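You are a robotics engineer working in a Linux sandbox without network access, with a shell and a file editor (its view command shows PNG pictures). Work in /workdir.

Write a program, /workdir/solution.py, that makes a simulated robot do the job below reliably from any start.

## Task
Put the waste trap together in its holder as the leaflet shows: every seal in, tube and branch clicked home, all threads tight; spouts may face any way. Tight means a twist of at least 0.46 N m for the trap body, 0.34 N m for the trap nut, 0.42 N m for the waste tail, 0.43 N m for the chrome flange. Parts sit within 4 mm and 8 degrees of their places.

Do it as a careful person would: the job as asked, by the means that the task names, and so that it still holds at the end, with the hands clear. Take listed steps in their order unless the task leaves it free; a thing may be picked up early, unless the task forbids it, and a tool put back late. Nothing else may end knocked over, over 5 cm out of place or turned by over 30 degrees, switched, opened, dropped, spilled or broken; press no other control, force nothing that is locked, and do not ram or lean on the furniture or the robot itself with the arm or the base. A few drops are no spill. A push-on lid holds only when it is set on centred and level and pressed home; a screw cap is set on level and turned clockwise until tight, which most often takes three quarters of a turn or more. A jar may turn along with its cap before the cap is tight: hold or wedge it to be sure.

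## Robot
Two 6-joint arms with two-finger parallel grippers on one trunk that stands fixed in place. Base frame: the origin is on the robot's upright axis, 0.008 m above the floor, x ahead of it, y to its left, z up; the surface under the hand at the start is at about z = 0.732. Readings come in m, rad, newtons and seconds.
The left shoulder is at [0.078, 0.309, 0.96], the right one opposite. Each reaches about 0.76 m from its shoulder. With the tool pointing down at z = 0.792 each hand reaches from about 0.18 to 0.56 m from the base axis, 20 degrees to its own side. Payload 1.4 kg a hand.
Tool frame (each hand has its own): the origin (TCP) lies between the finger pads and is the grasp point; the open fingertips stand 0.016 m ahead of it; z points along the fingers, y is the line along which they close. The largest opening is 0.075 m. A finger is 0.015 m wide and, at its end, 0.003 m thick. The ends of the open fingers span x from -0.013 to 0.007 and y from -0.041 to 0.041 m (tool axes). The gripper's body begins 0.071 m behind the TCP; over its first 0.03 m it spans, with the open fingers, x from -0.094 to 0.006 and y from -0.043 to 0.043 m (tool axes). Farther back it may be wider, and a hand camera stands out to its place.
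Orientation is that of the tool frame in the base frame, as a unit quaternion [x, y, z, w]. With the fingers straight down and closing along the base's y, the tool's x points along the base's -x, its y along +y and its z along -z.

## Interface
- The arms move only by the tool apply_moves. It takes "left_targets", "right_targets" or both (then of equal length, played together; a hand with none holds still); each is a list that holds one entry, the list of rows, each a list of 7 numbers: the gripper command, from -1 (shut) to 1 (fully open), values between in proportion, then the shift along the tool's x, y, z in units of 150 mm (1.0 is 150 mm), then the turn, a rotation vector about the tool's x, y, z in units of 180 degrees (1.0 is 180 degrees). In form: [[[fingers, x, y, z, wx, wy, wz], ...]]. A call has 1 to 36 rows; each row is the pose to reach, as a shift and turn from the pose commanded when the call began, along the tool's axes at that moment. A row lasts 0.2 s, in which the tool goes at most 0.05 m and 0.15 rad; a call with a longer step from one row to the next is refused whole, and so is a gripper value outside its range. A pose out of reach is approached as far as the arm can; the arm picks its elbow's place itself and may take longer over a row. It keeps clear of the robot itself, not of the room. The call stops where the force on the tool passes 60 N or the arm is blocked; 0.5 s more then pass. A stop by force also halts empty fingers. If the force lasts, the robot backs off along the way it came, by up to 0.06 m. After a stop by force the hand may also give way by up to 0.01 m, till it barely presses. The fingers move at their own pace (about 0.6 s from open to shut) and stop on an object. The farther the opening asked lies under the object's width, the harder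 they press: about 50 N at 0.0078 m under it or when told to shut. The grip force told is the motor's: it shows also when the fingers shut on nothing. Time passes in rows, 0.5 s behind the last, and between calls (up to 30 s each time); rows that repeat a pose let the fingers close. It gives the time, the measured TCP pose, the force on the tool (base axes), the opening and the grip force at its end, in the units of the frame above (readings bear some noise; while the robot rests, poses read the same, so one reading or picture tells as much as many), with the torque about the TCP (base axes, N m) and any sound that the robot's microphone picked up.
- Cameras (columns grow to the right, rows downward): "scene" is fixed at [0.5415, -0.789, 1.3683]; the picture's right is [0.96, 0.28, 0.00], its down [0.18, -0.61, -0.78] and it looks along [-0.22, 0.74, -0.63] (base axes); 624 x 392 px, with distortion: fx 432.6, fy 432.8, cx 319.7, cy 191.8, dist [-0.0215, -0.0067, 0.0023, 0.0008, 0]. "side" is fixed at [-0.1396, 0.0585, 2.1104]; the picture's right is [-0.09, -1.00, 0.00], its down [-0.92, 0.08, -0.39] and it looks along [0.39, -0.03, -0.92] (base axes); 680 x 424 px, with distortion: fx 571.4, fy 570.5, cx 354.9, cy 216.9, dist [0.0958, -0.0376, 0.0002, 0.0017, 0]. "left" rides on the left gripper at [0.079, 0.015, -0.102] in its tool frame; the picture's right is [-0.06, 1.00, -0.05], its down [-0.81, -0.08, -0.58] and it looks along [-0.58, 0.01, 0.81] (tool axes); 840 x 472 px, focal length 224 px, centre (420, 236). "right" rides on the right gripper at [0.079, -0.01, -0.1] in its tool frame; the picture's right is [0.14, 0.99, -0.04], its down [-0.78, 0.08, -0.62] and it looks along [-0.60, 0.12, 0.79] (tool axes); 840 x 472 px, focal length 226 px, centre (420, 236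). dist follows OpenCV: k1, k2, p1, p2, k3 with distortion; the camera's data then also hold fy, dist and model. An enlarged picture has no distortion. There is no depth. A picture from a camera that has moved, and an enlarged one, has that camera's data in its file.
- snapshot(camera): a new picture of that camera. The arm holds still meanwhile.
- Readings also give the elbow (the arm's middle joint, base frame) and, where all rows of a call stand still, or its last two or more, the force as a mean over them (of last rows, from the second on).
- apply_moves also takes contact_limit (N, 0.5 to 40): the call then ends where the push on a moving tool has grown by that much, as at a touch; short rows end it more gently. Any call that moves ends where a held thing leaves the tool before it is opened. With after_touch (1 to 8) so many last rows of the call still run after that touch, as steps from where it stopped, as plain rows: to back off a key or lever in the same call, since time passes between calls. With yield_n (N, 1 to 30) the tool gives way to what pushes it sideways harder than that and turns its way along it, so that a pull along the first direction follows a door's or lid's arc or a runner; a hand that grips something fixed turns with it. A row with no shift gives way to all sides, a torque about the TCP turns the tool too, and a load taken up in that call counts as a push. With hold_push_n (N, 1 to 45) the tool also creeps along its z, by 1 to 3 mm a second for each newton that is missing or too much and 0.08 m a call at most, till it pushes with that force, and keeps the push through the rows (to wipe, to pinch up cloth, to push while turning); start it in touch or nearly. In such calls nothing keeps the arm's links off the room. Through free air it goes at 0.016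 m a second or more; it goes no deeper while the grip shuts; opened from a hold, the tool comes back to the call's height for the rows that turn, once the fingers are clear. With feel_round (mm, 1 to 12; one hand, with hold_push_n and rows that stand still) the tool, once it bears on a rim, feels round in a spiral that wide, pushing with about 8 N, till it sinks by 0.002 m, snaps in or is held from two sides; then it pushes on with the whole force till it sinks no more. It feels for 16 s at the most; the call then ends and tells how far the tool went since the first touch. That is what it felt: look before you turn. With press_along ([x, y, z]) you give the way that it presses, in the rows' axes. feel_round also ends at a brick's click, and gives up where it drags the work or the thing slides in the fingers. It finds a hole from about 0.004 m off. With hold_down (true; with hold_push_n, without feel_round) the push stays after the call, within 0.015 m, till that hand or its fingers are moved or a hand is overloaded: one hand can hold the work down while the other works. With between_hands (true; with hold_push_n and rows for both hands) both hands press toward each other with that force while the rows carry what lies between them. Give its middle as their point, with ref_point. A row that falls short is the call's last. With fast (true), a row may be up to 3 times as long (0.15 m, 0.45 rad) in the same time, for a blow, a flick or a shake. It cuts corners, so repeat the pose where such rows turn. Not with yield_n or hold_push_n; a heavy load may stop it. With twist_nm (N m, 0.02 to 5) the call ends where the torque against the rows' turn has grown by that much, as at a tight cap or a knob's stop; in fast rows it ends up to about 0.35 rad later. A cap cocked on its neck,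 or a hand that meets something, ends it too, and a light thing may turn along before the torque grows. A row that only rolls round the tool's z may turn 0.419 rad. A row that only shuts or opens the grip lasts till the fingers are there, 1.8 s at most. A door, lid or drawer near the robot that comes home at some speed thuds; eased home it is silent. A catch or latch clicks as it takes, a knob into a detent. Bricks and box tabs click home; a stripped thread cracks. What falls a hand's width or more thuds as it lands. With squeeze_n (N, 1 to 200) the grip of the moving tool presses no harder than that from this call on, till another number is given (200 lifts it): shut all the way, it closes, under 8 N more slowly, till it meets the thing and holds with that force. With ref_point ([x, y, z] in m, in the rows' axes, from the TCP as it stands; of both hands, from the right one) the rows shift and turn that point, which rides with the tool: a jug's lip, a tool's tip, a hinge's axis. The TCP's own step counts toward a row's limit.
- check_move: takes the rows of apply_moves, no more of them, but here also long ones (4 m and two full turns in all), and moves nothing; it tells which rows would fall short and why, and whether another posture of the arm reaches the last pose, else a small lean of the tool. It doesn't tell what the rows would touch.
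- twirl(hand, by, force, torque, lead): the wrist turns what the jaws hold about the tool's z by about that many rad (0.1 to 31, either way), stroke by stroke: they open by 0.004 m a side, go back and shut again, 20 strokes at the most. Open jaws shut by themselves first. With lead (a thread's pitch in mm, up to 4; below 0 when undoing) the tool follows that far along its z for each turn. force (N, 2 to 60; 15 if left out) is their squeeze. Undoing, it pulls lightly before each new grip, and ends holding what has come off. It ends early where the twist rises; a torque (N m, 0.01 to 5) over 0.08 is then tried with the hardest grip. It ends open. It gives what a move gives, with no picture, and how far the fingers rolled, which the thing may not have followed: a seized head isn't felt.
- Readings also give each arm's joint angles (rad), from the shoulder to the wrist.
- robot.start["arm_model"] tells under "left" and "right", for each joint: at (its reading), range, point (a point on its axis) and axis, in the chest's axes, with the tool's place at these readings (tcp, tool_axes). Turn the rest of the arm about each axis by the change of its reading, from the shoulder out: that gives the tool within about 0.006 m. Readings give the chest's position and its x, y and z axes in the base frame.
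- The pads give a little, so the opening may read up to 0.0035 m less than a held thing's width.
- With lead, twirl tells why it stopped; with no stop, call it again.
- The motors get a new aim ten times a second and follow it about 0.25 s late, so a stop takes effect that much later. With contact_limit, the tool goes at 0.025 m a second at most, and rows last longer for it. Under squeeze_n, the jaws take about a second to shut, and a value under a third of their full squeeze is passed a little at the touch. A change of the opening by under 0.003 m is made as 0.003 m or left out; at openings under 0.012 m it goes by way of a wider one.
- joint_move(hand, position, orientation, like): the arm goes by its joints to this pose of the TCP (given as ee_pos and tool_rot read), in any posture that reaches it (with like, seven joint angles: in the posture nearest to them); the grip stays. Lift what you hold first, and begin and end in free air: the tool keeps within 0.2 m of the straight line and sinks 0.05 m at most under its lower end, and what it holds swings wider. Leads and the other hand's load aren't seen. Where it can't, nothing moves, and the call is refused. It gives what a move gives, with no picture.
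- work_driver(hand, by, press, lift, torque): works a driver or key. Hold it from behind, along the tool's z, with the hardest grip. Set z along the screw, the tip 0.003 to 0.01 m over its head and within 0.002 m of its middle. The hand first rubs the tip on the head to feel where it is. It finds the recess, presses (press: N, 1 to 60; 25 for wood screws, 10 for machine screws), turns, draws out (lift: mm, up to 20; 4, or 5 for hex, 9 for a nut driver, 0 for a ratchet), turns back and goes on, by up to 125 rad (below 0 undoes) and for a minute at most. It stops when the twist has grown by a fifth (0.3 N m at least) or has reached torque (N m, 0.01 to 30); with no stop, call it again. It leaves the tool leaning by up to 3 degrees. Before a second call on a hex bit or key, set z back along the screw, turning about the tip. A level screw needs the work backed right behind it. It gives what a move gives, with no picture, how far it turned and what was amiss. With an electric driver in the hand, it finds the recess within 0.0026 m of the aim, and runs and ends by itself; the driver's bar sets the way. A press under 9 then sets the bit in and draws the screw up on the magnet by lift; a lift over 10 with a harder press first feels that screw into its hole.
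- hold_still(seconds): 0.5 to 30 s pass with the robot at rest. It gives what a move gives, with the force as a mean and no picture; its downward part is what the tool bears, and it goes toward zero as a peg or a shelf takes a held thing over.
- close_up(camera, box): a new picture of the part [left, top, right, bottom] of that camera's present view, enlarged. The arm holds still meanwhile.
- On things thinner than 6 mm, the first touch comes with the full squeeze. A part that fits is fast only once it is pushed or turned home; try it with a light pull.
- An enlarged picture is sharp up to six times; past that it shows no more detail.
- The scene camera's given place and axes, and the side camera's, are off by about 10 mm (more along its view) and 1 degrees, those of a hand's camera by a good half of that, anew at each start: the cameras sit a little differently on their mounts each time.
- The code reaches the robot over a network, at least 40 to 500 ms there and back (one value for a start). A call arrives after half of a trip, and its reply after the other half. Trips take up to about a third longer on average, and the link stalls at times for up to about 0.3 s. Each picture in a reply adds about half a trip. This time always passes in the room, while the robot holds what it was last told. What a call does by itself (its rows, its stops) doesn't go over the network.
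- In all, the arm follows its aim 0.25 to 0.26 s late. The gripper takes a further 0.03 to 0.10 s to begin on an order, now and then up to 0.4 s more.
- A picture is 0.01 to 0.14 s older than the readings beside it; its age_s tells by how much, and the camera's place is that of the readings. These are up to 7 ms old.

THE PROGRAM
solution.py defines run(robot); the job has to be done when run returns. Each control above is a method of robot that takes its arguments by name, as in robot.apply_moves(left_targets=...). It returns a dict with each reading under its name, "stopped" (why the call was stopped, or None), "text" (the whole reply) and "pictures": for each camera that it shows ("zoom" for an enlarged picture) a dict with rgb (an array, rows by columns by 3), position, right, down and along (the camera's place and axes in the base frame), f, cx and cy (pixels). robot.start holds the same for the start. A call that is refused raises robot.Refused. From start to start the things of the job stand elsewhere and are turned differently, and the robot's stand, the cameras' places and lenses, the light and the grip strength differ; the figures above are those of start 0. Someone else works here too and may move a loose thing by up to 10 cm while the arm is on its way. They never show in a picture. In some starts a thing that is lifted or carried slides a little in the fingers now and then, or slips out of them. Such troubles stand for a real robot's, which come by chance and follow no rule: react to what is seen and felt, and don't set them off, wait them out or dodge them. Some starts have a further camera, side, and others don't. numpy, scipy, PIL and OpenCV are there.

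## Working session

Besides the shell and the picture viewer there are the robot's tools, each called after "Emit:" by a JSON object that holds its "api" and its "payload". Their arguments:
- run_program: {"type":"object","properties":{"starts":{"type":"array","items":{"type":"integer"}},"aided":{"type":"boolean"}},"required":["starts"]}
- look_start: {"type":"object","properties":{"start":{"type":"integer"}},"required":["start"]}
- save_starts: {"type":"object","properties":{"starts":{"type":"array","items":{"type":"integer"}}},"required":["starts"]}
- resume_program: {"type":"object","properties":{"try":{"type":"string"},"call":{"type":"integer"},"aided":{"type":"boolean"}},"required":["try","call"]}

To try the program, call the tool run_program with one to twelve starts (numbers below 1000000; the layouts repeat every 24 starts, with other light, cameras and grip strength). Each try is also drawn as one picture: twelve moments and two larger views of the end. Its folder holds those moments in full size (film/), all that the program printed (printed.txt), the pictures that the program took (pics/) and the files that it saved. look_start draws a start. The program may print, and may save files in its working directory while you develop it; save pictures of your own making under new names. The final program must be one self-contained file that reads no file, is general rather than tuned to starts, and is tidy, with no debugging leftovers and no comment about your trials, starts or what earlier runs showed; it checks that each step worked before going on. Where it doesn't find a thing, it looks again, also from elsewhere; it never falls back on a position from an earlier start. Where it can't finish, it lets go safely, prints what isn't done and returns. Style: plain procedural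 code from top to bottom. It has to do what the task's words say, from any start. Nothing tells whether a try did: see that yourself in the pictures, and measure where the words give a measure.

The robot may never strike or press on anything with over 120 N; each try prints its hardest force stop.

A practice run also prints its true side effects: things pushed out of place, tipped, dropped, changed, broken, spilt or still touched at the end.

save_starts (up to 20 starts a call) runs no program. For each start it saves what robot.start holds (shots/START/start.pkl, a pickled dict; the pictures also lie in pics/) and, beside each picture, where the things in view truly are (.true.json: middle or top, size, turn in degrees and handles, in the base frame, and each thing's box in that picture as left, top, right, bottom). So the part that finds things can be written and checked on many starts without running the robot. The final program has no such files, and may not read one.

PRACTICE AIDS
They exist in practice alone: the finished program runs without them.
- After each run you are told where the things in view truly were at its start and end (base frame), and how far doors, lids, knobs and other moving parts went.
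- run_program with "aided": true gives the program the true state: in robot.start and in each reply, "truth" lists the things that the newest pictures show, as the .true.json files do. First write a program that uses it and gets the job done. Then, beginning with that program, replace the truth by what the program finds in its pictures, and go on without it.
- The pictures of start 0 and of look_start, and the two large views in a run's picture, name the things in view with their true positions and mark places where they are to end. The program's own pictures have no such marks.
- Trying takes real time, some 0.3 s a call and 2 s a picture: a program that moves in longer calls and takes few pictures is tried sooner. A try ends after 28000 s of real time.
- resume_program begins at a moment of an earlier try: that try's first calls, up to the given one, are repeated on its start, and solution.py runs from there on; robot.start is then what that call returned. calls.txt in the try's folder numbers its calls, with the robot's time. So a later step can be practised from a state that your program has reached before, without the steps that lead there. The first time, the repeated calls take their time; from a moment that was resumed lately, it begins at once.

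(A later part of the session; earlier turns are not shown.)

Emit:
{"api": "run_program", "payload": {"starts": [236,237,238,239,240,241,242,243,244,245,246,247]}}

```text
start 236: the program ran to its end; ended at 1374 s after 685 calls; force stops 0; side effects: none; picture: runs/079_start236/film.png
truly, at the start (base frame, m): black cup seal middle [0.376, 0.255, 0.764], turned 87.0 degrees; red pipe seal middle [0.447, 0.368, 0.764], turned 130.0 degrees; yellow slip ring middle [0.446, -0.097, 0.764], turned -80.0 degrees; blue washer middle [0.359, 0.351, 0.764], turned -67.0 degrees; overflow collar middle [0.731, -0.073, 0.758], turned -149.0 degrees; orange sink seal middle [0.555, -0.164, 0.765], turned -82.0 degrees; basin stopper middle [0.27, 0.48, 0.767], turned -142.0 degrees; trap body middle [0.462, 0.026, 0.786], turned -44.0 degrees; dip tube middle [0.55, 0.084, 0.77], turned 103.0 degrees; trap nut middle [0.389, 0.014, 0.766], turned 10.0 degrees; hose branch middle [0.526, 0.493, 0.782], turned -145.0 degrees; waste tail middle [0.399, -0.156, 0.775], turned -48.0 degrees; chrome flange middle [0.471, 0.271, 0.768], turned 33.0 degrees; green work board middle [0.485, 0.148, 0.756], turned -78.0 degrees; trap cup middle [0.526, 0.156, 0.78], turned -78.0 degrees
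truly, at the end (base frame, m): black cup seal middle [0.527, 0.156, 0.792], turned 122.0 degrees; red pipe seal middle [0.526, 0.156, 0.861], turned 169.0 degrees; yellow slip ring middle [0.527, 0.156, 0.866], turned -112.0 degrees; blue washer middle [0.527, 0.155, 0.928], turned -32.0 degrees; overflow collar middle [0.518, 0.162, 0.958], turned 145.0 degrees; orange sink seal middle [0.527, 0.156, 0.971], turned -44.0 degrees; basin stopper middle [0.527, 0.156, 0.986], turned 128.0 degrees; trap body middle [0.519, 0.164, 0.826], turned 137.0 degrees; dip tube middle [0.527, 0.156, 0.867], turned 176.0 degrees; trap nut middle [0.527, 0.156, 0.86], turned -153.0 degrees; hose branch middle [0.515, 0.157, 0.914], turned 176.0 degrees; waste tail middle [0.527, 0.156, 0.951], turned 153.0 degrees; chrome flange middle [0.527, 0.156, 0.968], turned -172.0 degrees; numbered head middle [0.483, 0.741, 0.852], turned -78.0 degrees; tamper guard middle [0.483, 0.741, 0.851], turned -78.0 degrees
Mishap: the grasp missed the dip tube.
Mishap: the overflow collar cannot be gripped as planned.
Mishap: the overflow collar is out of reach.
Mishap: the overflow collar cannot be gripped as planned.
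Mishap: the overflow collar is not where it was.
The trap is put together.

start 237: the program ran to its end; ended at 1256 s after 656 calls; force stops 0; side effects: none; picture: runs/079_start237/film.png
truly, at the start (base frame, m): black cup seal middle [0.404, 0.233, 0.762], turned -104.0 degrees; red pipe seal middle [0.407, -0.121, 0.763], turned 85.0 degrees; yellow slip ring middle [0.498, 0.337, 0.762], turned -97.0 degrees; blue washer middle [0.504, -0.21, 0.762], turned -74.0 degrees; overflow collar middle [0.618, -0.237, 0.762], turned 4.0 degrees; orange sink seal middle [0.398, 0.335, 0.763], turned 83.0 degrees; basin stopper middle [0.624, 0.271, 0.766], turned -114.0 degrees; trap body middle [0.507, -0.087, 0.785], turned 4.0 degrees; dip tube middle [0.527, 0.462, 0.768], turned -167.0 degrees; trap nut middle [0.352, -0.013, 0.764], turned 54.0 degrees; hose branch middle [0.349, 0.406, 0.78], turned 114.0 degrees; waste tail middle [0.391, 0.1, 0.773], turned 57.0 degrees; chrome flange middle [0.368, -0.196, 0.766], turned 121.0 degrees; green work board middle [0.49, 0.111, 0.755], turned -89.0 degrees; trap cup middle [0.533, 0.112, 0.778], turned -89.0 degrees
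truly, at the end (base frame, m): black cup seal middle [0.533, 0.112, 0.79], turned -68.0 degrees; red pipe seal middle [0.533, 0.112, 0.86], turned 141.0 degrees; yellow slip ring middle [0.533, 0.112, 0.865], turned 161.0 degrees; blue washer middle [0.533, 0.112, 0.927], turned -36.0 degrees; overflow collar middle [0.54, 0.118, 0.957], turned 42.0 degrees; orange sink seal middle [0.533, 0.112, 0.97], turned -13.0 degrees; basin stopper middle [0.533, 0.112, 0.985], turned -131.0 degrees; trap body middle [0.522, 0.11, 0.825], turned -171.0 degrees; dip tube middle [0.533, 0.112, 0.865], turned 103.0 degrees; trap nut middle [0.533, 0.112, 0.859], turned -106.0 degrees; hose branch middle [0.532, 0.124, 0.913], turned 96.0 degrees; waste tail middle [0.533, 0.112, 0.95], turned -105.0 degrees; chrome flange middle [0.533, 0.112, 0.967], turned -26.0 degrees
Mishap: the waste tail slipped out of the fingers.
Mishap: the waste tail is not where it was.
Mishap: the chrome flange slipped out of the fingers.
Mishap: the basin stopper does not sit in its place.
Mishap: the basin stopper does not sit in its place.
Mishap: the basin stopper does not sit in its place.
Mishap: the basin stopper does not sit in its place.
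Mishap: the basin stopper slipped out of the fingers.
The trap is put together.

start 238: the program ran to its end; ended at 1398 s after 652 calls; force stops 0; side effects: none; picture: runs/079_start238/film.png
truly, at the start (base frame, m): black cup seal middle [0.345, 0.18, 0.765], turned -59.0 degrees; red pipe seal middle [0.432, 0.286, 0.765], turned -56.0 degrees; yellow slip ring middle [0.385, -0.176, 0.765], turned 82.0 degrees; blue washer middle [0.334, 0.276, 0.765], turned 107.0 degrees; overflow collar middle [0.58, 0.125, 0.765], turned 94.0 degrees; orange sink seal middle [0.495, -0.253, 0.766], turned -75.0 degrees; basin stopper middle [0.574, 0.199, 0.769], turned 120.0 degrees; trap body middle [0.495, -0.155, 0.787], turned 19.0 degrees; dip tube middle [0.524, 0.276, 0.771], turned -25.0 degrees; trap nut middle [0.338, 0.062, 0.767], turned 57.0 degrees; hose branch middle [0.564, 0.403, 0.783], turned 29.0 degrees; waste tail middle [0.441, 0.376, 0.776], turned -67.0 degrees; chrome flange middle [0.444, -0.058, 0.769], turned -25.0 degrees; numbered head middle [0.501, 0.655, 0.853], turned -84.0 degrees; tamper guard middle [0.501, 0.655, 0.852], turned -84.0 degrees; corroded capsule middle [0.46, 0.772, 0.76], turned -102.0 degrees
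truly, at the end (base frame, m): black cup seal middle [0.492, 0.068, 0.793], turned -30.0 degrees; red pipe seal middle [0.491, 0.069, 0.863], turned -18.0 degrees; yellow slip ring middle [0.493, 0.068, 0.867], turned 108.0 degrees; blue washer middle [0.492, 0.068, 0.929], turned 139.0 degrees; overflow collar middle [0.487, 0.077, 0.959], turned 121.0 degrees; orange sink seal middle [0.492, 0.068, 0.972], turned 17.0 degrees; basin stopper middle [0.492, 0.068, 0.987], turned 100.0 degrees; trap body middle [0.482, 0.063, 0.827], turned -152.0 degrees; dip tube middle [0.492, 0.068, 0.868], turned -103.0 degrees; trap nut middle [0.492, 0.068, 0.861], turned -113.0 degrees; hose branch middle [0.503, 0.065, 0.915], turned -15.0 degrees; waste tail middle [0.492, 0.068, 0.952], turned 91.0 degrees; chrome flange middle [0.492, 0.068, 0.969], turned 138.0 degrees; numbered head middle [0.501, 0.655, 0.853], turned -84.0 degrees; tamper guard middle [0.501, 0.655, 0.852], turned -84.0 degrees
Mishap: the dip tube slipped out of the fingers.
Mishap: the waste tail slipped out of the fingers.
Mishap: the waste tail cannot be gripped as planned.
The trap is put together.

start 239: the program ran to its end; ended at 1160 s after 584 calls; force stops 0; side effects: none; picture: runs/079_start239/film.png
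truly, at the start (base frame, m): black cup seal middle [0.423, 0.195, 0.761], turned 79.0 degrees; red pipe seal middle [0.408, -0.158, 0.761], turned 65.0 degrees; yellow slip ring middle [0.529, 0.288, 0.761], turned -75.0 degrees; blue washer middle [0.437, 0.293, 0.761], turned 71.0 degrees; overflow collar middle [0.572, -0.293, 0.761], turned 163.0 degrees; orange sink seal middle [0.496, -0.256, 0.762], turned -120.0 degrees; basin stopper middle [0.552, 0.155, 0.765], turned 52.0 degrees; trap body middle [0.381, 0.023, 0.783], turned 130.0 degrees; dip tube middle [0.367, 0.42, 0.767], turned -23.0 degrees; trap nut middle [0.436, -0.058, 0.763], turned 142.0 degrees; hose branch middle [0.553, -0.015, 0.779], turned 0.0 degrees; waste tail middle [0.655, 0.206, 0.772], turned -99.0 degrees; chrome flange middle [0.349, -0.284, 0.765], turned -35.0 degrees; green work board middle [0.507, 0.064, 0.753], turned -94.0 degrees; trap cup middle [0.55, 0.062, 0.777], turned -94.0 degrees
truly, at the end (base frame, m): black cup seal middle [0.55, 0.061, 0.789], turned 132.0 degrees; red pipe seal middle [0.55, 0.061, 0.859], turned 115.0 degrees; yellow slip ring middle [0.55, 0.061, 0.863], turned 167.0 degrees; blue washer middle [0.55, 0.061, 0.925], turned -18.0 degrees; overflow collar middle [0.54, 0.06, 0.955], turned -173.0 degrees; orange sink seal middle [0.55, 0.061, 0.968], turned -10.0 degrees; basin stopper middle [0.55, 0.061, 0.983], turned 48.0 degrees; trap body middle [0.557, 0.053, 0.823], turned -47.0 degrees; dip tube middle [0.55, 0.061, 0.864], turned -121.0 degrees; trap nut middle [0.55, 0.061, 0.857], turned -29.0 degrees; hose branch middle [0.56, 0.056, 0.911], turned -26.0 degrees; waste tail middle [0.55, 0.061, 0.948], turned 54.0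 degrees; chrome flange middle [0.55, 0.061, 0.965], turned 175.0 degrees
The trap is put together.

start 240: the program ran to its end; ended at 1252 s after 573 calls; force stops 0; side effects: none; picture: runs/079_start240/film.png
truly, at the start (base frame, m): black cup seal middle [0.354, 0.117, 0.753], turned -95.0 degrees; red pipe seal middle [0.288, -0.23, 0.753], turned -101.0 degrees; yellow slip ring middle [0.471, 0.197, 0.753], turned -82.0 degrees; blue washer middle [0.368, -0.338, 0.753], turned 91.0 degrees; overflow collar middle [0.471, -0.38, 0.753], turned -71.0 degrees; orange sink seal middle [0.379, 0.215, 0.754], turned -108.0 degrees; basin stopper middle [0.462, 0.126, 0.757], turned 157.0 degrees; trap body middle [0.453, -0.124, 0.775], turned -47.0 degrees; dip tube middle [0.563, 0.231, 0.759], turned -46.0 degrees; trap nut middle [0.309, -0.168, 0.755], turned -14.0 degrees; hose branch middle [0.526, 0.086, 0.771], turned -9.0 degrees; waste tail middle [0.463, 0.345, 0.764], turned -130.0 degrees; chrome flange middle [0.352, -0.079, 0.757], turned 10.0 degrees; trap cup middle [0.459, -0.029, 0.769], turned -101.0 degrees; green work board middle [0.417, -0.021, 0.745], turned -101.0 degrees; numbered head middle [0.643, 0.528, 0.841], turned -101.0 degrees
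truly, at the end (base frame, m): black cup seal middle [0.46, -0.029, 0.781], turned -143.0 degrees; red pipe seal middle [0.46, -0.029, 0.851], turned -149.0 degrees; yellow slip ring middle [0.46, -0.029, 0.855], turned -49.0 degrees; blue washer middle [0.46, -0.03, 0.917], turned 71.0 degrees; overflow collar middle [0.469, -0.025, 0.947], turned 22.0 degrees; orange sink seal middle [0.46, -0.029, 0.96], turned -155.0 degrees; basin stopper middle [0.46, -0.029, 0.975], turned 143.0 degrees; trap body middle [0.45, -0.024, 0.815], turned 150.0 degrees; dip tube middle [0.46, -0.029, 0.856], turned 109.0 degrees; trap nut middle [0.46, -0.029, 0.849], turned 149.0 degrees; hose branch middle [0.47, -0.034, 0.903], turned -28.0 degrees; waste tail middle [0.46, -0.029, 0.94], turned -20.0 degrees; chrome flange middle [0.46, -0.029, 0.957], turned 174.0 degrees
Mishap: the basin stopper does not sit in its place.
The trap is put together.

start 241: the program ran to its end; ended at 780 s after 413 calls; force stops 0; side effects: none; picture: runs/079_start241/film.png
truly, at the start (base frame, m): black cup seal middle [0.468, 0.067, 0.757], turned -88.0 degrees; red pipe seal middle [0.575, 0.152, 0.757], turned -90.0 degrees; yellow slip ring middle [0.414, -0.285, 0.757], turned 69.0 degrees; blue washer middle [0.498, -0.391, 0.757], turned 95.0 degrees; overflow collar middle [0.577, -0.43, 0.757], turned -177.0 degrees; orange sink seal middle [0.478, 0.164, 0.758], turned -114.0 degrees; basin stopper middle [0.664, 0.26, 0.761], turned -2.0 degrees; trap body middle [0.398, 0.0, 0.779], turned 30.0 degrees; dip tube middle [0.725, 0.091, 0.763], turned 94.0 degrees; trap nut middle [0.577, -0.224, 0.759], turned -39.0 degrees; hose branch middle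 [0.406, -0.149, 0.775], turned -70.0 degrees; waste tail middle [0.546, 0.283, 0.768], turned -39.0 degrees; chrome flange middle [0.342, -0.351, 0.761], turned -30.0 degrees; green work board middle [0.535, -0.071, 0.749], turned -98.0 degrees; trap cup middle [0.577, -0.078, 0.773], turned -98.0 degrees
truly, at the end (base frame, m): black cup seal middle [0.577, -0.078, 0.785], turned -150.0 degrees; red pipe seal middle [0.634, -0.031, 0.758], turned -72.0 degrees; yellow slip ring middle [0.414, -0.285, 0.757], turned 69.0 degrees; blue washer middle [0.498, -0.391, 0.757], turned 95.0 degrees; overflow collar middle [0.577, -0.43, 0.757], turned -177.0 degrees; orange sink seal middle [0.478, 0.164, 0.758], turned -114.0 degrees; basin stopper middle [0.664, 0.26, 0.761], turned -2.0 degrees; trap body middle [0.566, -0.08, 0.819], turned -170.0 degrees; dip tube middle [0.577, -0.078, 0.86], turned 69.0 degrees; trap nut middle [0.577, -0.224, 0.759], turned -39.0 degrees; hose branch middle [0.406, -0.149, 0.775], turned -70.0 degrees; waste tail middle [0.546, 0.283, 0.768], turned -39.0 degrees; chrome flange middle [0.342, -0.351, 0.761], turned -30.0 degrees
Mishap: the dip tube slipped out of the fingers.
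Mishap: the red pipe seal does not sit in its place.
Mishap: the red pipe seal cannot be gripped as planned.
Mishap: the red pipe seal is out of reach.
Mishap: the grasp missed the red pipe seal.
Mishap: the red pipe seal cannot be gripped as planned.
Mishap: the grasp missed the red pipe seal.
Mishap: the red pipe seal is not where it was.
Mishap: the red pipe seal is not where it was.
Stopped: the red pipe seal could not be fitted. Not done: red pipe seal, yellow slip ring, trap nut, hose branch, blue washer, waste tail, overflow collar, orange sink seal, chrome flange, basin stopper.

start 242: the program ran to its end; ended at 1090 s after 540 calls; force stops 0; side effects: none; picture: runs/079_start242/film.png
truly, at the start (base frame, m): black cup seal middle [0.288, 0.15, 0.752], turned -68.0 degrees; red pipe seal middle [0.372, -0.196, 0.753], turned -84.0 degrees; yellow slip ring middle [0.361, 0.271, 0.752], turned 104.0 degrees; blue washer middle [0.486, -0.262, 0.752], turned 114.0 degrees; overflow collar middle [0.554, 0.019, 0.752], turned 3.0 degrees; orange sink seal middle [0.271, 0.252, 0.753], turned -66.0 degrees; basin stopper middle [0.346, 0.323, 0.756], turned 172.0 degrees; trap body middle [0.444, -0.068, 0.775], turned 38.0 degrees; dip tube middle [0.421, 0.227, 0.758], turned 7.0 degrees; trap nut middle [0.485, -0.149, 0.754], turned 29.0 degrees; hose branch middle [0.483, 0.359, 0.77], turned -131.0 degrees; waste tail middle [0.36, 0.169, 0.763], turned -79.0 degrees; chrome flange middle [0.284, 0.056, 0.756], turned 3.0 degrees; trap cup middle [0.447, 0.058, 0.768], turned -77.0 degrees; green work board middle [0.405, 0.049, 0.745], turned -77.0 degrees; leaflet middle [0.695, 0.073, 0.864], turned -78.0 degrees
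truly, at the end (base frame, m): black cup seal middle [0.447, 0.058, 0.78], turned -55.0 degrees; red pipe seal middle [0.446, 0.058, 0.85], turned -53.0 degrees; yellow slip ring middle [0.447, 0.058, 0.854], turned 132.0 degrees; blue washer middle [0.448, 0.058, 0.916], turned -154.0 degrees; overflow collar middle [0.454, 0.05, 0.946], turned -47.0 degrees; orange sink seal middle [0.447, 0.057, 0.959], turned -20.0 degrees; basin stopper middle [0.447, 0.057, 0.974], turned 168.0 degrees; trap body middle [0.436, 0.056, 0.815], turned -174.0 degrees; dip tube middle [0.447, 0.058, 0.855], turned 10.0 degrees; trap nut middle [0.447, 0.058, 0.849], turned -134.0 degrees; hose branch middle [0.435, 0.059, 0.902], turned 173.0 degrees; waste tail middle [0.447, 0.058, 0.939], turned 77.0 degrees; chrome flange middle [0.447, 0.058, 0.956], turned -157.0 degrees; numbered head middle [0.393, 0.642, 0.841], turned -77.0 degrees; tamper guard middle [0.393, 0.642, 0.839], turned -77.0 degrees; scrap tray middle [0.464, 0.528, 0.742], turned -88.0 degrees
Mishap: the hose branch is not where it was.
The trap is put together.

start 243: the program ran to its end; ended at 1157 s after 663 calls; force stops 0; side effects: none; picture: runs/079_start243/film.png
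truly, at the start (base frame, m): black cup seal middle [0.461, 0.212, 0.77], turned -91.0 degrees; red pipe seal middle [0.414, -0.141, 0.77], turned 76.0 degrees; yellow slip ring middle [0.574, 0.294, 0.77], turned 53.0 degrees; blue washer middle [0.48, 0.309, 0.77], turned -126.0 degrees; overflow collar middle [0.611, -0.23, 0.77], turned -174.0 degrees; orange sink seal middle [0.493, -0.242, 0.771], turned -115.0 degrees; basin stopper middle [0.507, 0.401, 0.774], turned 60.0 degrees; trap body middle [0.502, -0.088, 0.792], turned -98.0 degrees; dip tube middle [0.673, 0.227, 0.776], turned -113.0 degrees; trap nut middle [0.354, -0.252, 0.772], turned 63.0 degrees; hose branch middle [0.648, 0.365, 0.788], turned 107.0 degrees; waste tail middle [0.638, 0.161, 0.781], turned 11.0 degrees; chrome flange middle [0.449, 0.038, 0.774], turned -177.0 degrees; green work board middle [0.533, 0.075, 0.762], turned -99.0 degrees; trap cup middle [0.575, 0.068, 0.786], turned -99.0 degrees
truly, at the end (base frame, m): black cup seal middle [0.576, 0.068, 0.798], turned -53.0 degrees; red pipe seal middle [0.576, 0.067, 0.868], turned 136.0 degrees; yellow slip ring middle [0.576, 0.067, 0.872], turned -39.0 degrees; blue washer middle [0.576, 0.067, 0.934], turned 156.0 degrees; overflow collar middle [0.566, 0.067, 0.964], turned -180.0 degrees; orange sink seal middle [0.576, 0.068, 0.977], turned -73.0 degrees; basin stopper middle [0.576, 0.068, 0.992], turned 27.0 degrees; trap body middle [0.576, 0.079, 0.832], turned 88.0 degrees; dip tube middle [0.576, 0.068, 0.873], turned 66.0 degrees; trap nut middle [0.576, 0.068, 0.866], turned -85.0 degrees; hose branch middle [0.576, 0.079, 0.92], turned 86.0 degrees; waste tail middle [0.576, 0.068, 0.957], turned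 -153.0 degrees; chrome flange middle [0.576, 0.068, 0.974], turned 2.0 degrees
Mishap: the grasp missed the red pipe seal.
The trap is put together.

start 244: the program ran to its end; ended at 1168 s after 667 calls; force stops 0; side effects: none; picture: runs/079_start244/film.png
truly, at the start (base frame, m): black cup seal middle [0.418, 0.21, 0.754], turned 74.0 degrees; red pipe seal middle [0.364, -0.143, 0.755], turned 96.0 degrees; yellow slip ring middle [0.522, 0.296, 0.754], turned 52.0 degrees; blue washer middle [0.449, -0.245, 0.754], turned 96.0 degrees; overflow collar middle [0.609, -0.015, 0.754], turned 17.0 degrees; orange sink seal middle [0.433, 0.307, 0.755], turned -89.0 degrees; basin stopper middle [0.597, 0.401, 0.758], turned -108.0 degrees; trap body middle [0.514, -0.063, 0.777], turned 128.0 degrees; dip tube middle [0.609, 0.172, 0.76], turned 141.0 degrees; trap nut middle [0.38, 0.025, 0.756], turned -103.0 degrees; hose branch middle [0.542, 0.21, 0.772], turned -110.0 degrees; waste tail middle [0.361, -0.246, 0.765], turned -175.0 degrees; chrome flange middle [0.377, 0.354, 0.758], turned -160.0 degrees; green work board middle [0.484, 0.073, 0.747], turned -98.0 degrees; trap cup middle [0.526, 0.067, 0.77], turned -98.0 degrees
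truly, at the end (base frame, m): black cup seal middle [0.526, 0.067, 0.782], turned 132.0 degrees; red pipe seal middle [0.527, 0.067, 0.852], turned 151.0 degrees; yellow slip ring middle [0.526, 0.067, 0.857], turned 99.0 degrees; blue washer middle [0.527, 0.067, 0.919], turned -144.0 degrees; overflow collar middle [0.535, 0.064, 0.949], turned -20.0 degrees; orange sink seal middle [0.526, 0.067, 0.962], turned 167.0 degrees; basin stopper middle [0.526, 0.067, 0.976], turned -143.0 degrees; trap body middle [0.533, 0.058, 0.817], turned -54.0 degrees; dip tube middle [0.526, 0.067, 0.858], turned -138.0 degrees; trap nut middle [0.526, 0.067, 0.851], turned 85.0 degrees; hose branch middle [0.519, 0.058, 0.905], turned -129.0 degrees; waste tail middle [0.526, 0.067, 0.942], turned 23.0 degrees; chrome flange middle [0.526, 0.067, 0.959], turned -24.0 degrees
The trap is put together.

start 245: the program ran to its end; ended at 1047 s after 344 calls; force stops 0; side effects: none; picture: runs/079_start245/film.png
truly, at the start (base frame, m): black cup seal middle [0.416, 0.198, 0.752], turned -81.0 degrees; red pipe seal middle [0.461, -0.152, 0.753], turned 96.0 degrees; yellow slip ring middle [0.499, 0.311, 0.752], turned 96.0 degrees; blue washer middle [0.573, -0.23, 0.752], turned 94.0 degrees; overflow collar middle [0.678, -0.193, 0.752], turned 26.0 degrees; orange sink seal middle [0.402, 0.298, 0.753], turned 104.0 degrees; basin stopper middle [0.586, 0.442, 0.756], turned -57.0 degrees; trap body middle [0.572, -0.059, 0.775], turned 152.0 degrees; dip tube middle [0.587, 0.313, 0.758], turned -164.0 degrees; trap nut middle [0.43, 0.067, 0.754], turned 21.0 degrees; hose branch middle [0.493, 0.432, 0.77], turned -127.0 degrees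; waste tail middle [0.647, 0.245, 0.763], turned -48.0 degrees; chrome flange middle [0.435, -0.22, 0.756], turned 139.0 degrees; numbered head middle [0.564, 0.678, 0.841], turned -83.0 degrees; tamper guard middle [0.564, 0.678, 0.839], turned -83.0 degrees; corroded capsule middle [0.494, 0.766, 0.747], turned -78.0 degrees
truly, at the end (base frame, m): black cup seal middle [0.556, 0.028, 0.785], turned -8.0 degrees; red pipe seal middle [0.514, -0.072, 0.762], turned 167.0 degrees; yellow slip ring middle [0.5, 0.311, 0.752], turned 96.0 degrees; blue washer middle [0.573, -0.23, 0.752], turned 94.0 degrees; overflow collar middle [0.678, -0.193, 0.752], turned 26.0 degrees; orange sink seal middle [0.402, 0.298, 0.753], turned 104.0 degrees; basin stopper middle [0.586, 0.442, 0.756], turned -57.0 degrees; trap body middle [0.553, -0.006, 0.773], turned -18.0 degrees; dip tube middle [0.527, -0.039, 0.768], turned 152.0 degrees; trap nut middle [0.43, 0.067, 0.754], turned 21.0 degrees; hose branch middle [0.493, 0.432, 0.77], turned -127.0 degrees; waste tail middle [0.647, 0.245, 0.763], turned -48.0 degrees; chrome flange middle [0.435, -0.22, 0.756], turned 139.0 degrees; numbered head middle [0.564, 0.678, 0.841], turned -83.0 degrees; tamper guard middle [0.564, 0.678, 0.839], turned -83.0 degrees
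Mishap: the trap does not stand as it did.
Mishap: the trap is not upright in its holder.
Mishap: the trap is not upright in its holder.
Mishap: the trap is not upright in its holder.
Mishap: the trap is not upright in its holder.
Mishap: the trap is not upright in its holder.
Mishap: the trap is not upright in its holder.
Mishap: the trap is not upright in its holder.
Stopped: the red pipe seal could not be fitted. Not done: red pipe seal, yellow slip ring, trap nut, hose branch, blue washer, waste tail, overflow collar, orange sink seal, chrome flange, basin stopper.

start 246: the program ran to its end; ended at 1510 s after 656 calls; force stops 0; side effects: none; picture: runs/079_start246/film.png
truly, at the start (base frame, m): black cup seal middle [0.388, 0.192, 0.765], turned 95.0 degrees; red pipe seal middle [0.471, 0.3, 0.766], turned -92.0 degrees; yellow slip ring middle [0.424, -0.162, 0.765], turned 109.0 degrees; blue washer middle [0.533, -0.239, 0.765], turned 119.0 degrees; overflow collar middle [0.662, -0.178, 0.765], turned -80.0 degrees; orange sink seal middle [0.377, 0.292, 0.766], turned 113.0 degrees; basin stopper middle [0.566, 0.201, 0.769], turned -128.0 degrees; trap body middle [0.52, -0.053, 0.788], turned -50.0 degrees; dip tube middle [0.376, 0.094, 0.771], turned -178.0 degrees; trap nut middle [0.435, -0.071, 0.767], turned -37.0 degrees; hose branch middle [0.605, 0.37, 0.783], turned 19.0 degrees; waste tail middle [0.335, 0.405, 0.776], turned 37.0 degrees; chrome flange middle [0.409, -0.296, 0.769], turned -172.0 degrees; green work board middle [0.487, 0.077, 0.758], turned -83.0 degrees; trap cup middle [0.529, 0.081, 0.781], turned -83.0 degrees
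truly, at the end (base frame, m): black cup seal middle [0.529, 0.081, 0.793], turned 122.0 degrees; red pipe seal middle [0.529, 0.081, 0.863], turned -42.0 degrees; yellow slip ring middle [0.53, 0.081, 0.868], turned 134.0 degrees; blue washer middle [0.529, 0.081, 0.93], turned -145.0 degrees; overflow collar middle [0.538, 0.081, 0.96], turned -1.0 degrees; orange sink seal middle [0.529, 0.081, 0.972], turned 157.0 degrees; basin stopper middle [0.529, 0.081, 0.987], turned -141.0 degrees; trap body middle [0.522, 0.09, 0.828], turned 127.0 degrees; dip tube middle [0.529, 0.081, 0.868], turned 172.0 degrees; trap nut middle [0.529, 0.081, 0.862], turned 161.0 degrees; hose branch middle [0.541, 0.079, 0.916], turned -9.0 degrees; waste tail middle [0.529, 0.081, 0.953], turned 145.0 degrees; chrome flange middle [0.529, 0.081, 0.969], turned 75.0 degrees; numbered head middle [0.537, 0.668, 0.854], turned -83.0 degrees; tamper guard middle [0.537, 0.668, 0.852], turned -83.0 degrees
Mishap: the dip tube slipped out of the fingers.
Mishap: the grasp missed the red pipe seal.
The trap is put together.

start 247: the program ran to its end; ended at 1264 s after 533 calls; force stops 0; side effects: none; picture: runs/079_start247/film.png
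truly, at the start (base frame, m): black cup seal middle [0.304, 0.109, 0.754], turned 114.0 degrees; red pipe seal middle [0.392, 0.218, 0.754], turned 77.0 degrees; yellow slip ring middle [0.329, -0.243, 0.754], turned -87.0 degrees; blue washer middle [0.432, -0.324, 0.754], turned 99.0 degrees; overflow collar middle [0.556, -0.109, 0.754], turned -114.0 degrees; orange sink seal middle [0.295, 0.208, 0.755], turned 119.0 degrees; basin stopper middle [0.463, 0.359, 0.758], turned 162.0 degrees; trap body middle [0.441, -0.214, 0.776], turned 57.0 degrees; dip tube middle [0.333, 0.039, 0.76], turned 149.0 degrees; trap nut middle [0.291, -0.18, 0.756], turned 1.0 degrees; hose branch middle [0.505, 0.094, 0.772], turned 41.0 degrees; waste tail middle [0.493, 0.295, 0.765], turned 71.0 degrees; chrome flange middle [0.278, -0.367, 0.758], turned 83.0 degrees; numbered head middle [0.47, 0.582, 0.842], turned -85.0 degrees; tamper guard middle [0.47, 0.582, 0.841], turned -85.0 degrees; scrap tray middle [0.467, 0.469, 0.744], turned -91.0 degrees
truly, at the end (base frame, m): black cup seal middle [0.443, -0.003, 0.782], turned 54.0 degrees; red pipe seal middle [0.443, -0.003, 0.852], turned 96.0 degrees; yellow slip ring middle [0.443, -0.003, 0.856], turned -145.0 degrees; blue washer middle [0.444, -0.004, 0.918], turned 168.0 degrees; overflow collar middle [0.436, -0.011, 0.948], turned -128.0 degrees; orange sink seal middle [0.443, -0.003, 0.961], turned 78.0 degrees; basin stopper middle [0.443, -0.003, 0.976], turned 112.0 degrees; trap body middle [0.436, -0.013, 0.816], turned -125.0 degrees; dip tube middle [0.443, -0.003, 0.857], turned -49.0 degrees; trap nut middle [0.443, -0.003, 0.85], turned -157.0 degrees; hose branch middle [0.454, 0.001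, 0.904], turned 22.0 degrees; waste tail middle [0.443, -0.003, 0.941], turned -158.0 degrees; chrome flange middle [0.443, -0.003, 0.958], turned 8.0 degrees; numbered head middle [0.47, 0.582, 0.842], turned -85.0 degrees; tamper guard middle [0.47, 0.582, 0.841], turned -85.0 degrees; scrap tray middle [0.467, 0.469, 0.744], turned -91.0 degrees
Mishap: the blue washer slipped out of the fingers.
The trap is put together.
```

```bash
cd /workdir && ls runs | tail -15 && cat runs/079_start245/printed.txt && cat runs/079_start241/printed.txt && wc -l src/*
```

```text
076_start233
077_start229
078_start138
079_start236
079_start237
079_start238
079_start239
079_start240
079_start241
079_start242
079_start243
079_start244
079_start245
079_start246
079_start247
Mishap: the trap does not stand as it did.
Mishap: the trap is not upright in its holder.
Mishap: the trap is not upright in its holder.
Mishap: the trap is not upright in its holder.
Mishap: the trap is not upright in its holder.
Mishap: the trap is not upright in its holder.
Mishap: the trap is not upright in its holder.
Mishap: the trap is not upright in its holder.
Stopped: the red pipe seal could not be fitted. Not done: red pipe seal, yellow slip ring, trap nut, hose branch, blue washer, waste tail, overflow collar, orange sink seal, chrome flange, basin stopper.
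Mishap: the dip tube slipped out of the fingers.
Mishap: the red pipe seal does not sit in its place.
Mishap: the red pipe seal cannot be gripped as planned.
Mishap: the red pipe seal is out of reach.
Mishap: the grasp missed the red pipe seal.
Mishap: the red pipe seal cannot be gripped as planned.
Mishap: the grasp missed the red pipe seal.
Mishap: the red pipe seal is not where it was.
Mishap: the red pipe seal is not where it was.
Stopped: the red pipe seal could not be fitted. Not done: red pipe seal, yellow slip ring, trap nut, hose branch, blue washer, waste tail, overflow collar, orange sink seal, chrome flange, basin stopper.
    98 src/a_kin.py
   266 src/b_arm.py
    64 src/d_shape.py
   261 src/e_fit.py
   114 src/f_cal.py
   260 src/g_find.py
   300 src/h_plan.py
   110 src/i_survey.py
   345 src/j_work.py
   515 src/k_fit.py
    18 src/z_main.py
  2351 total
```

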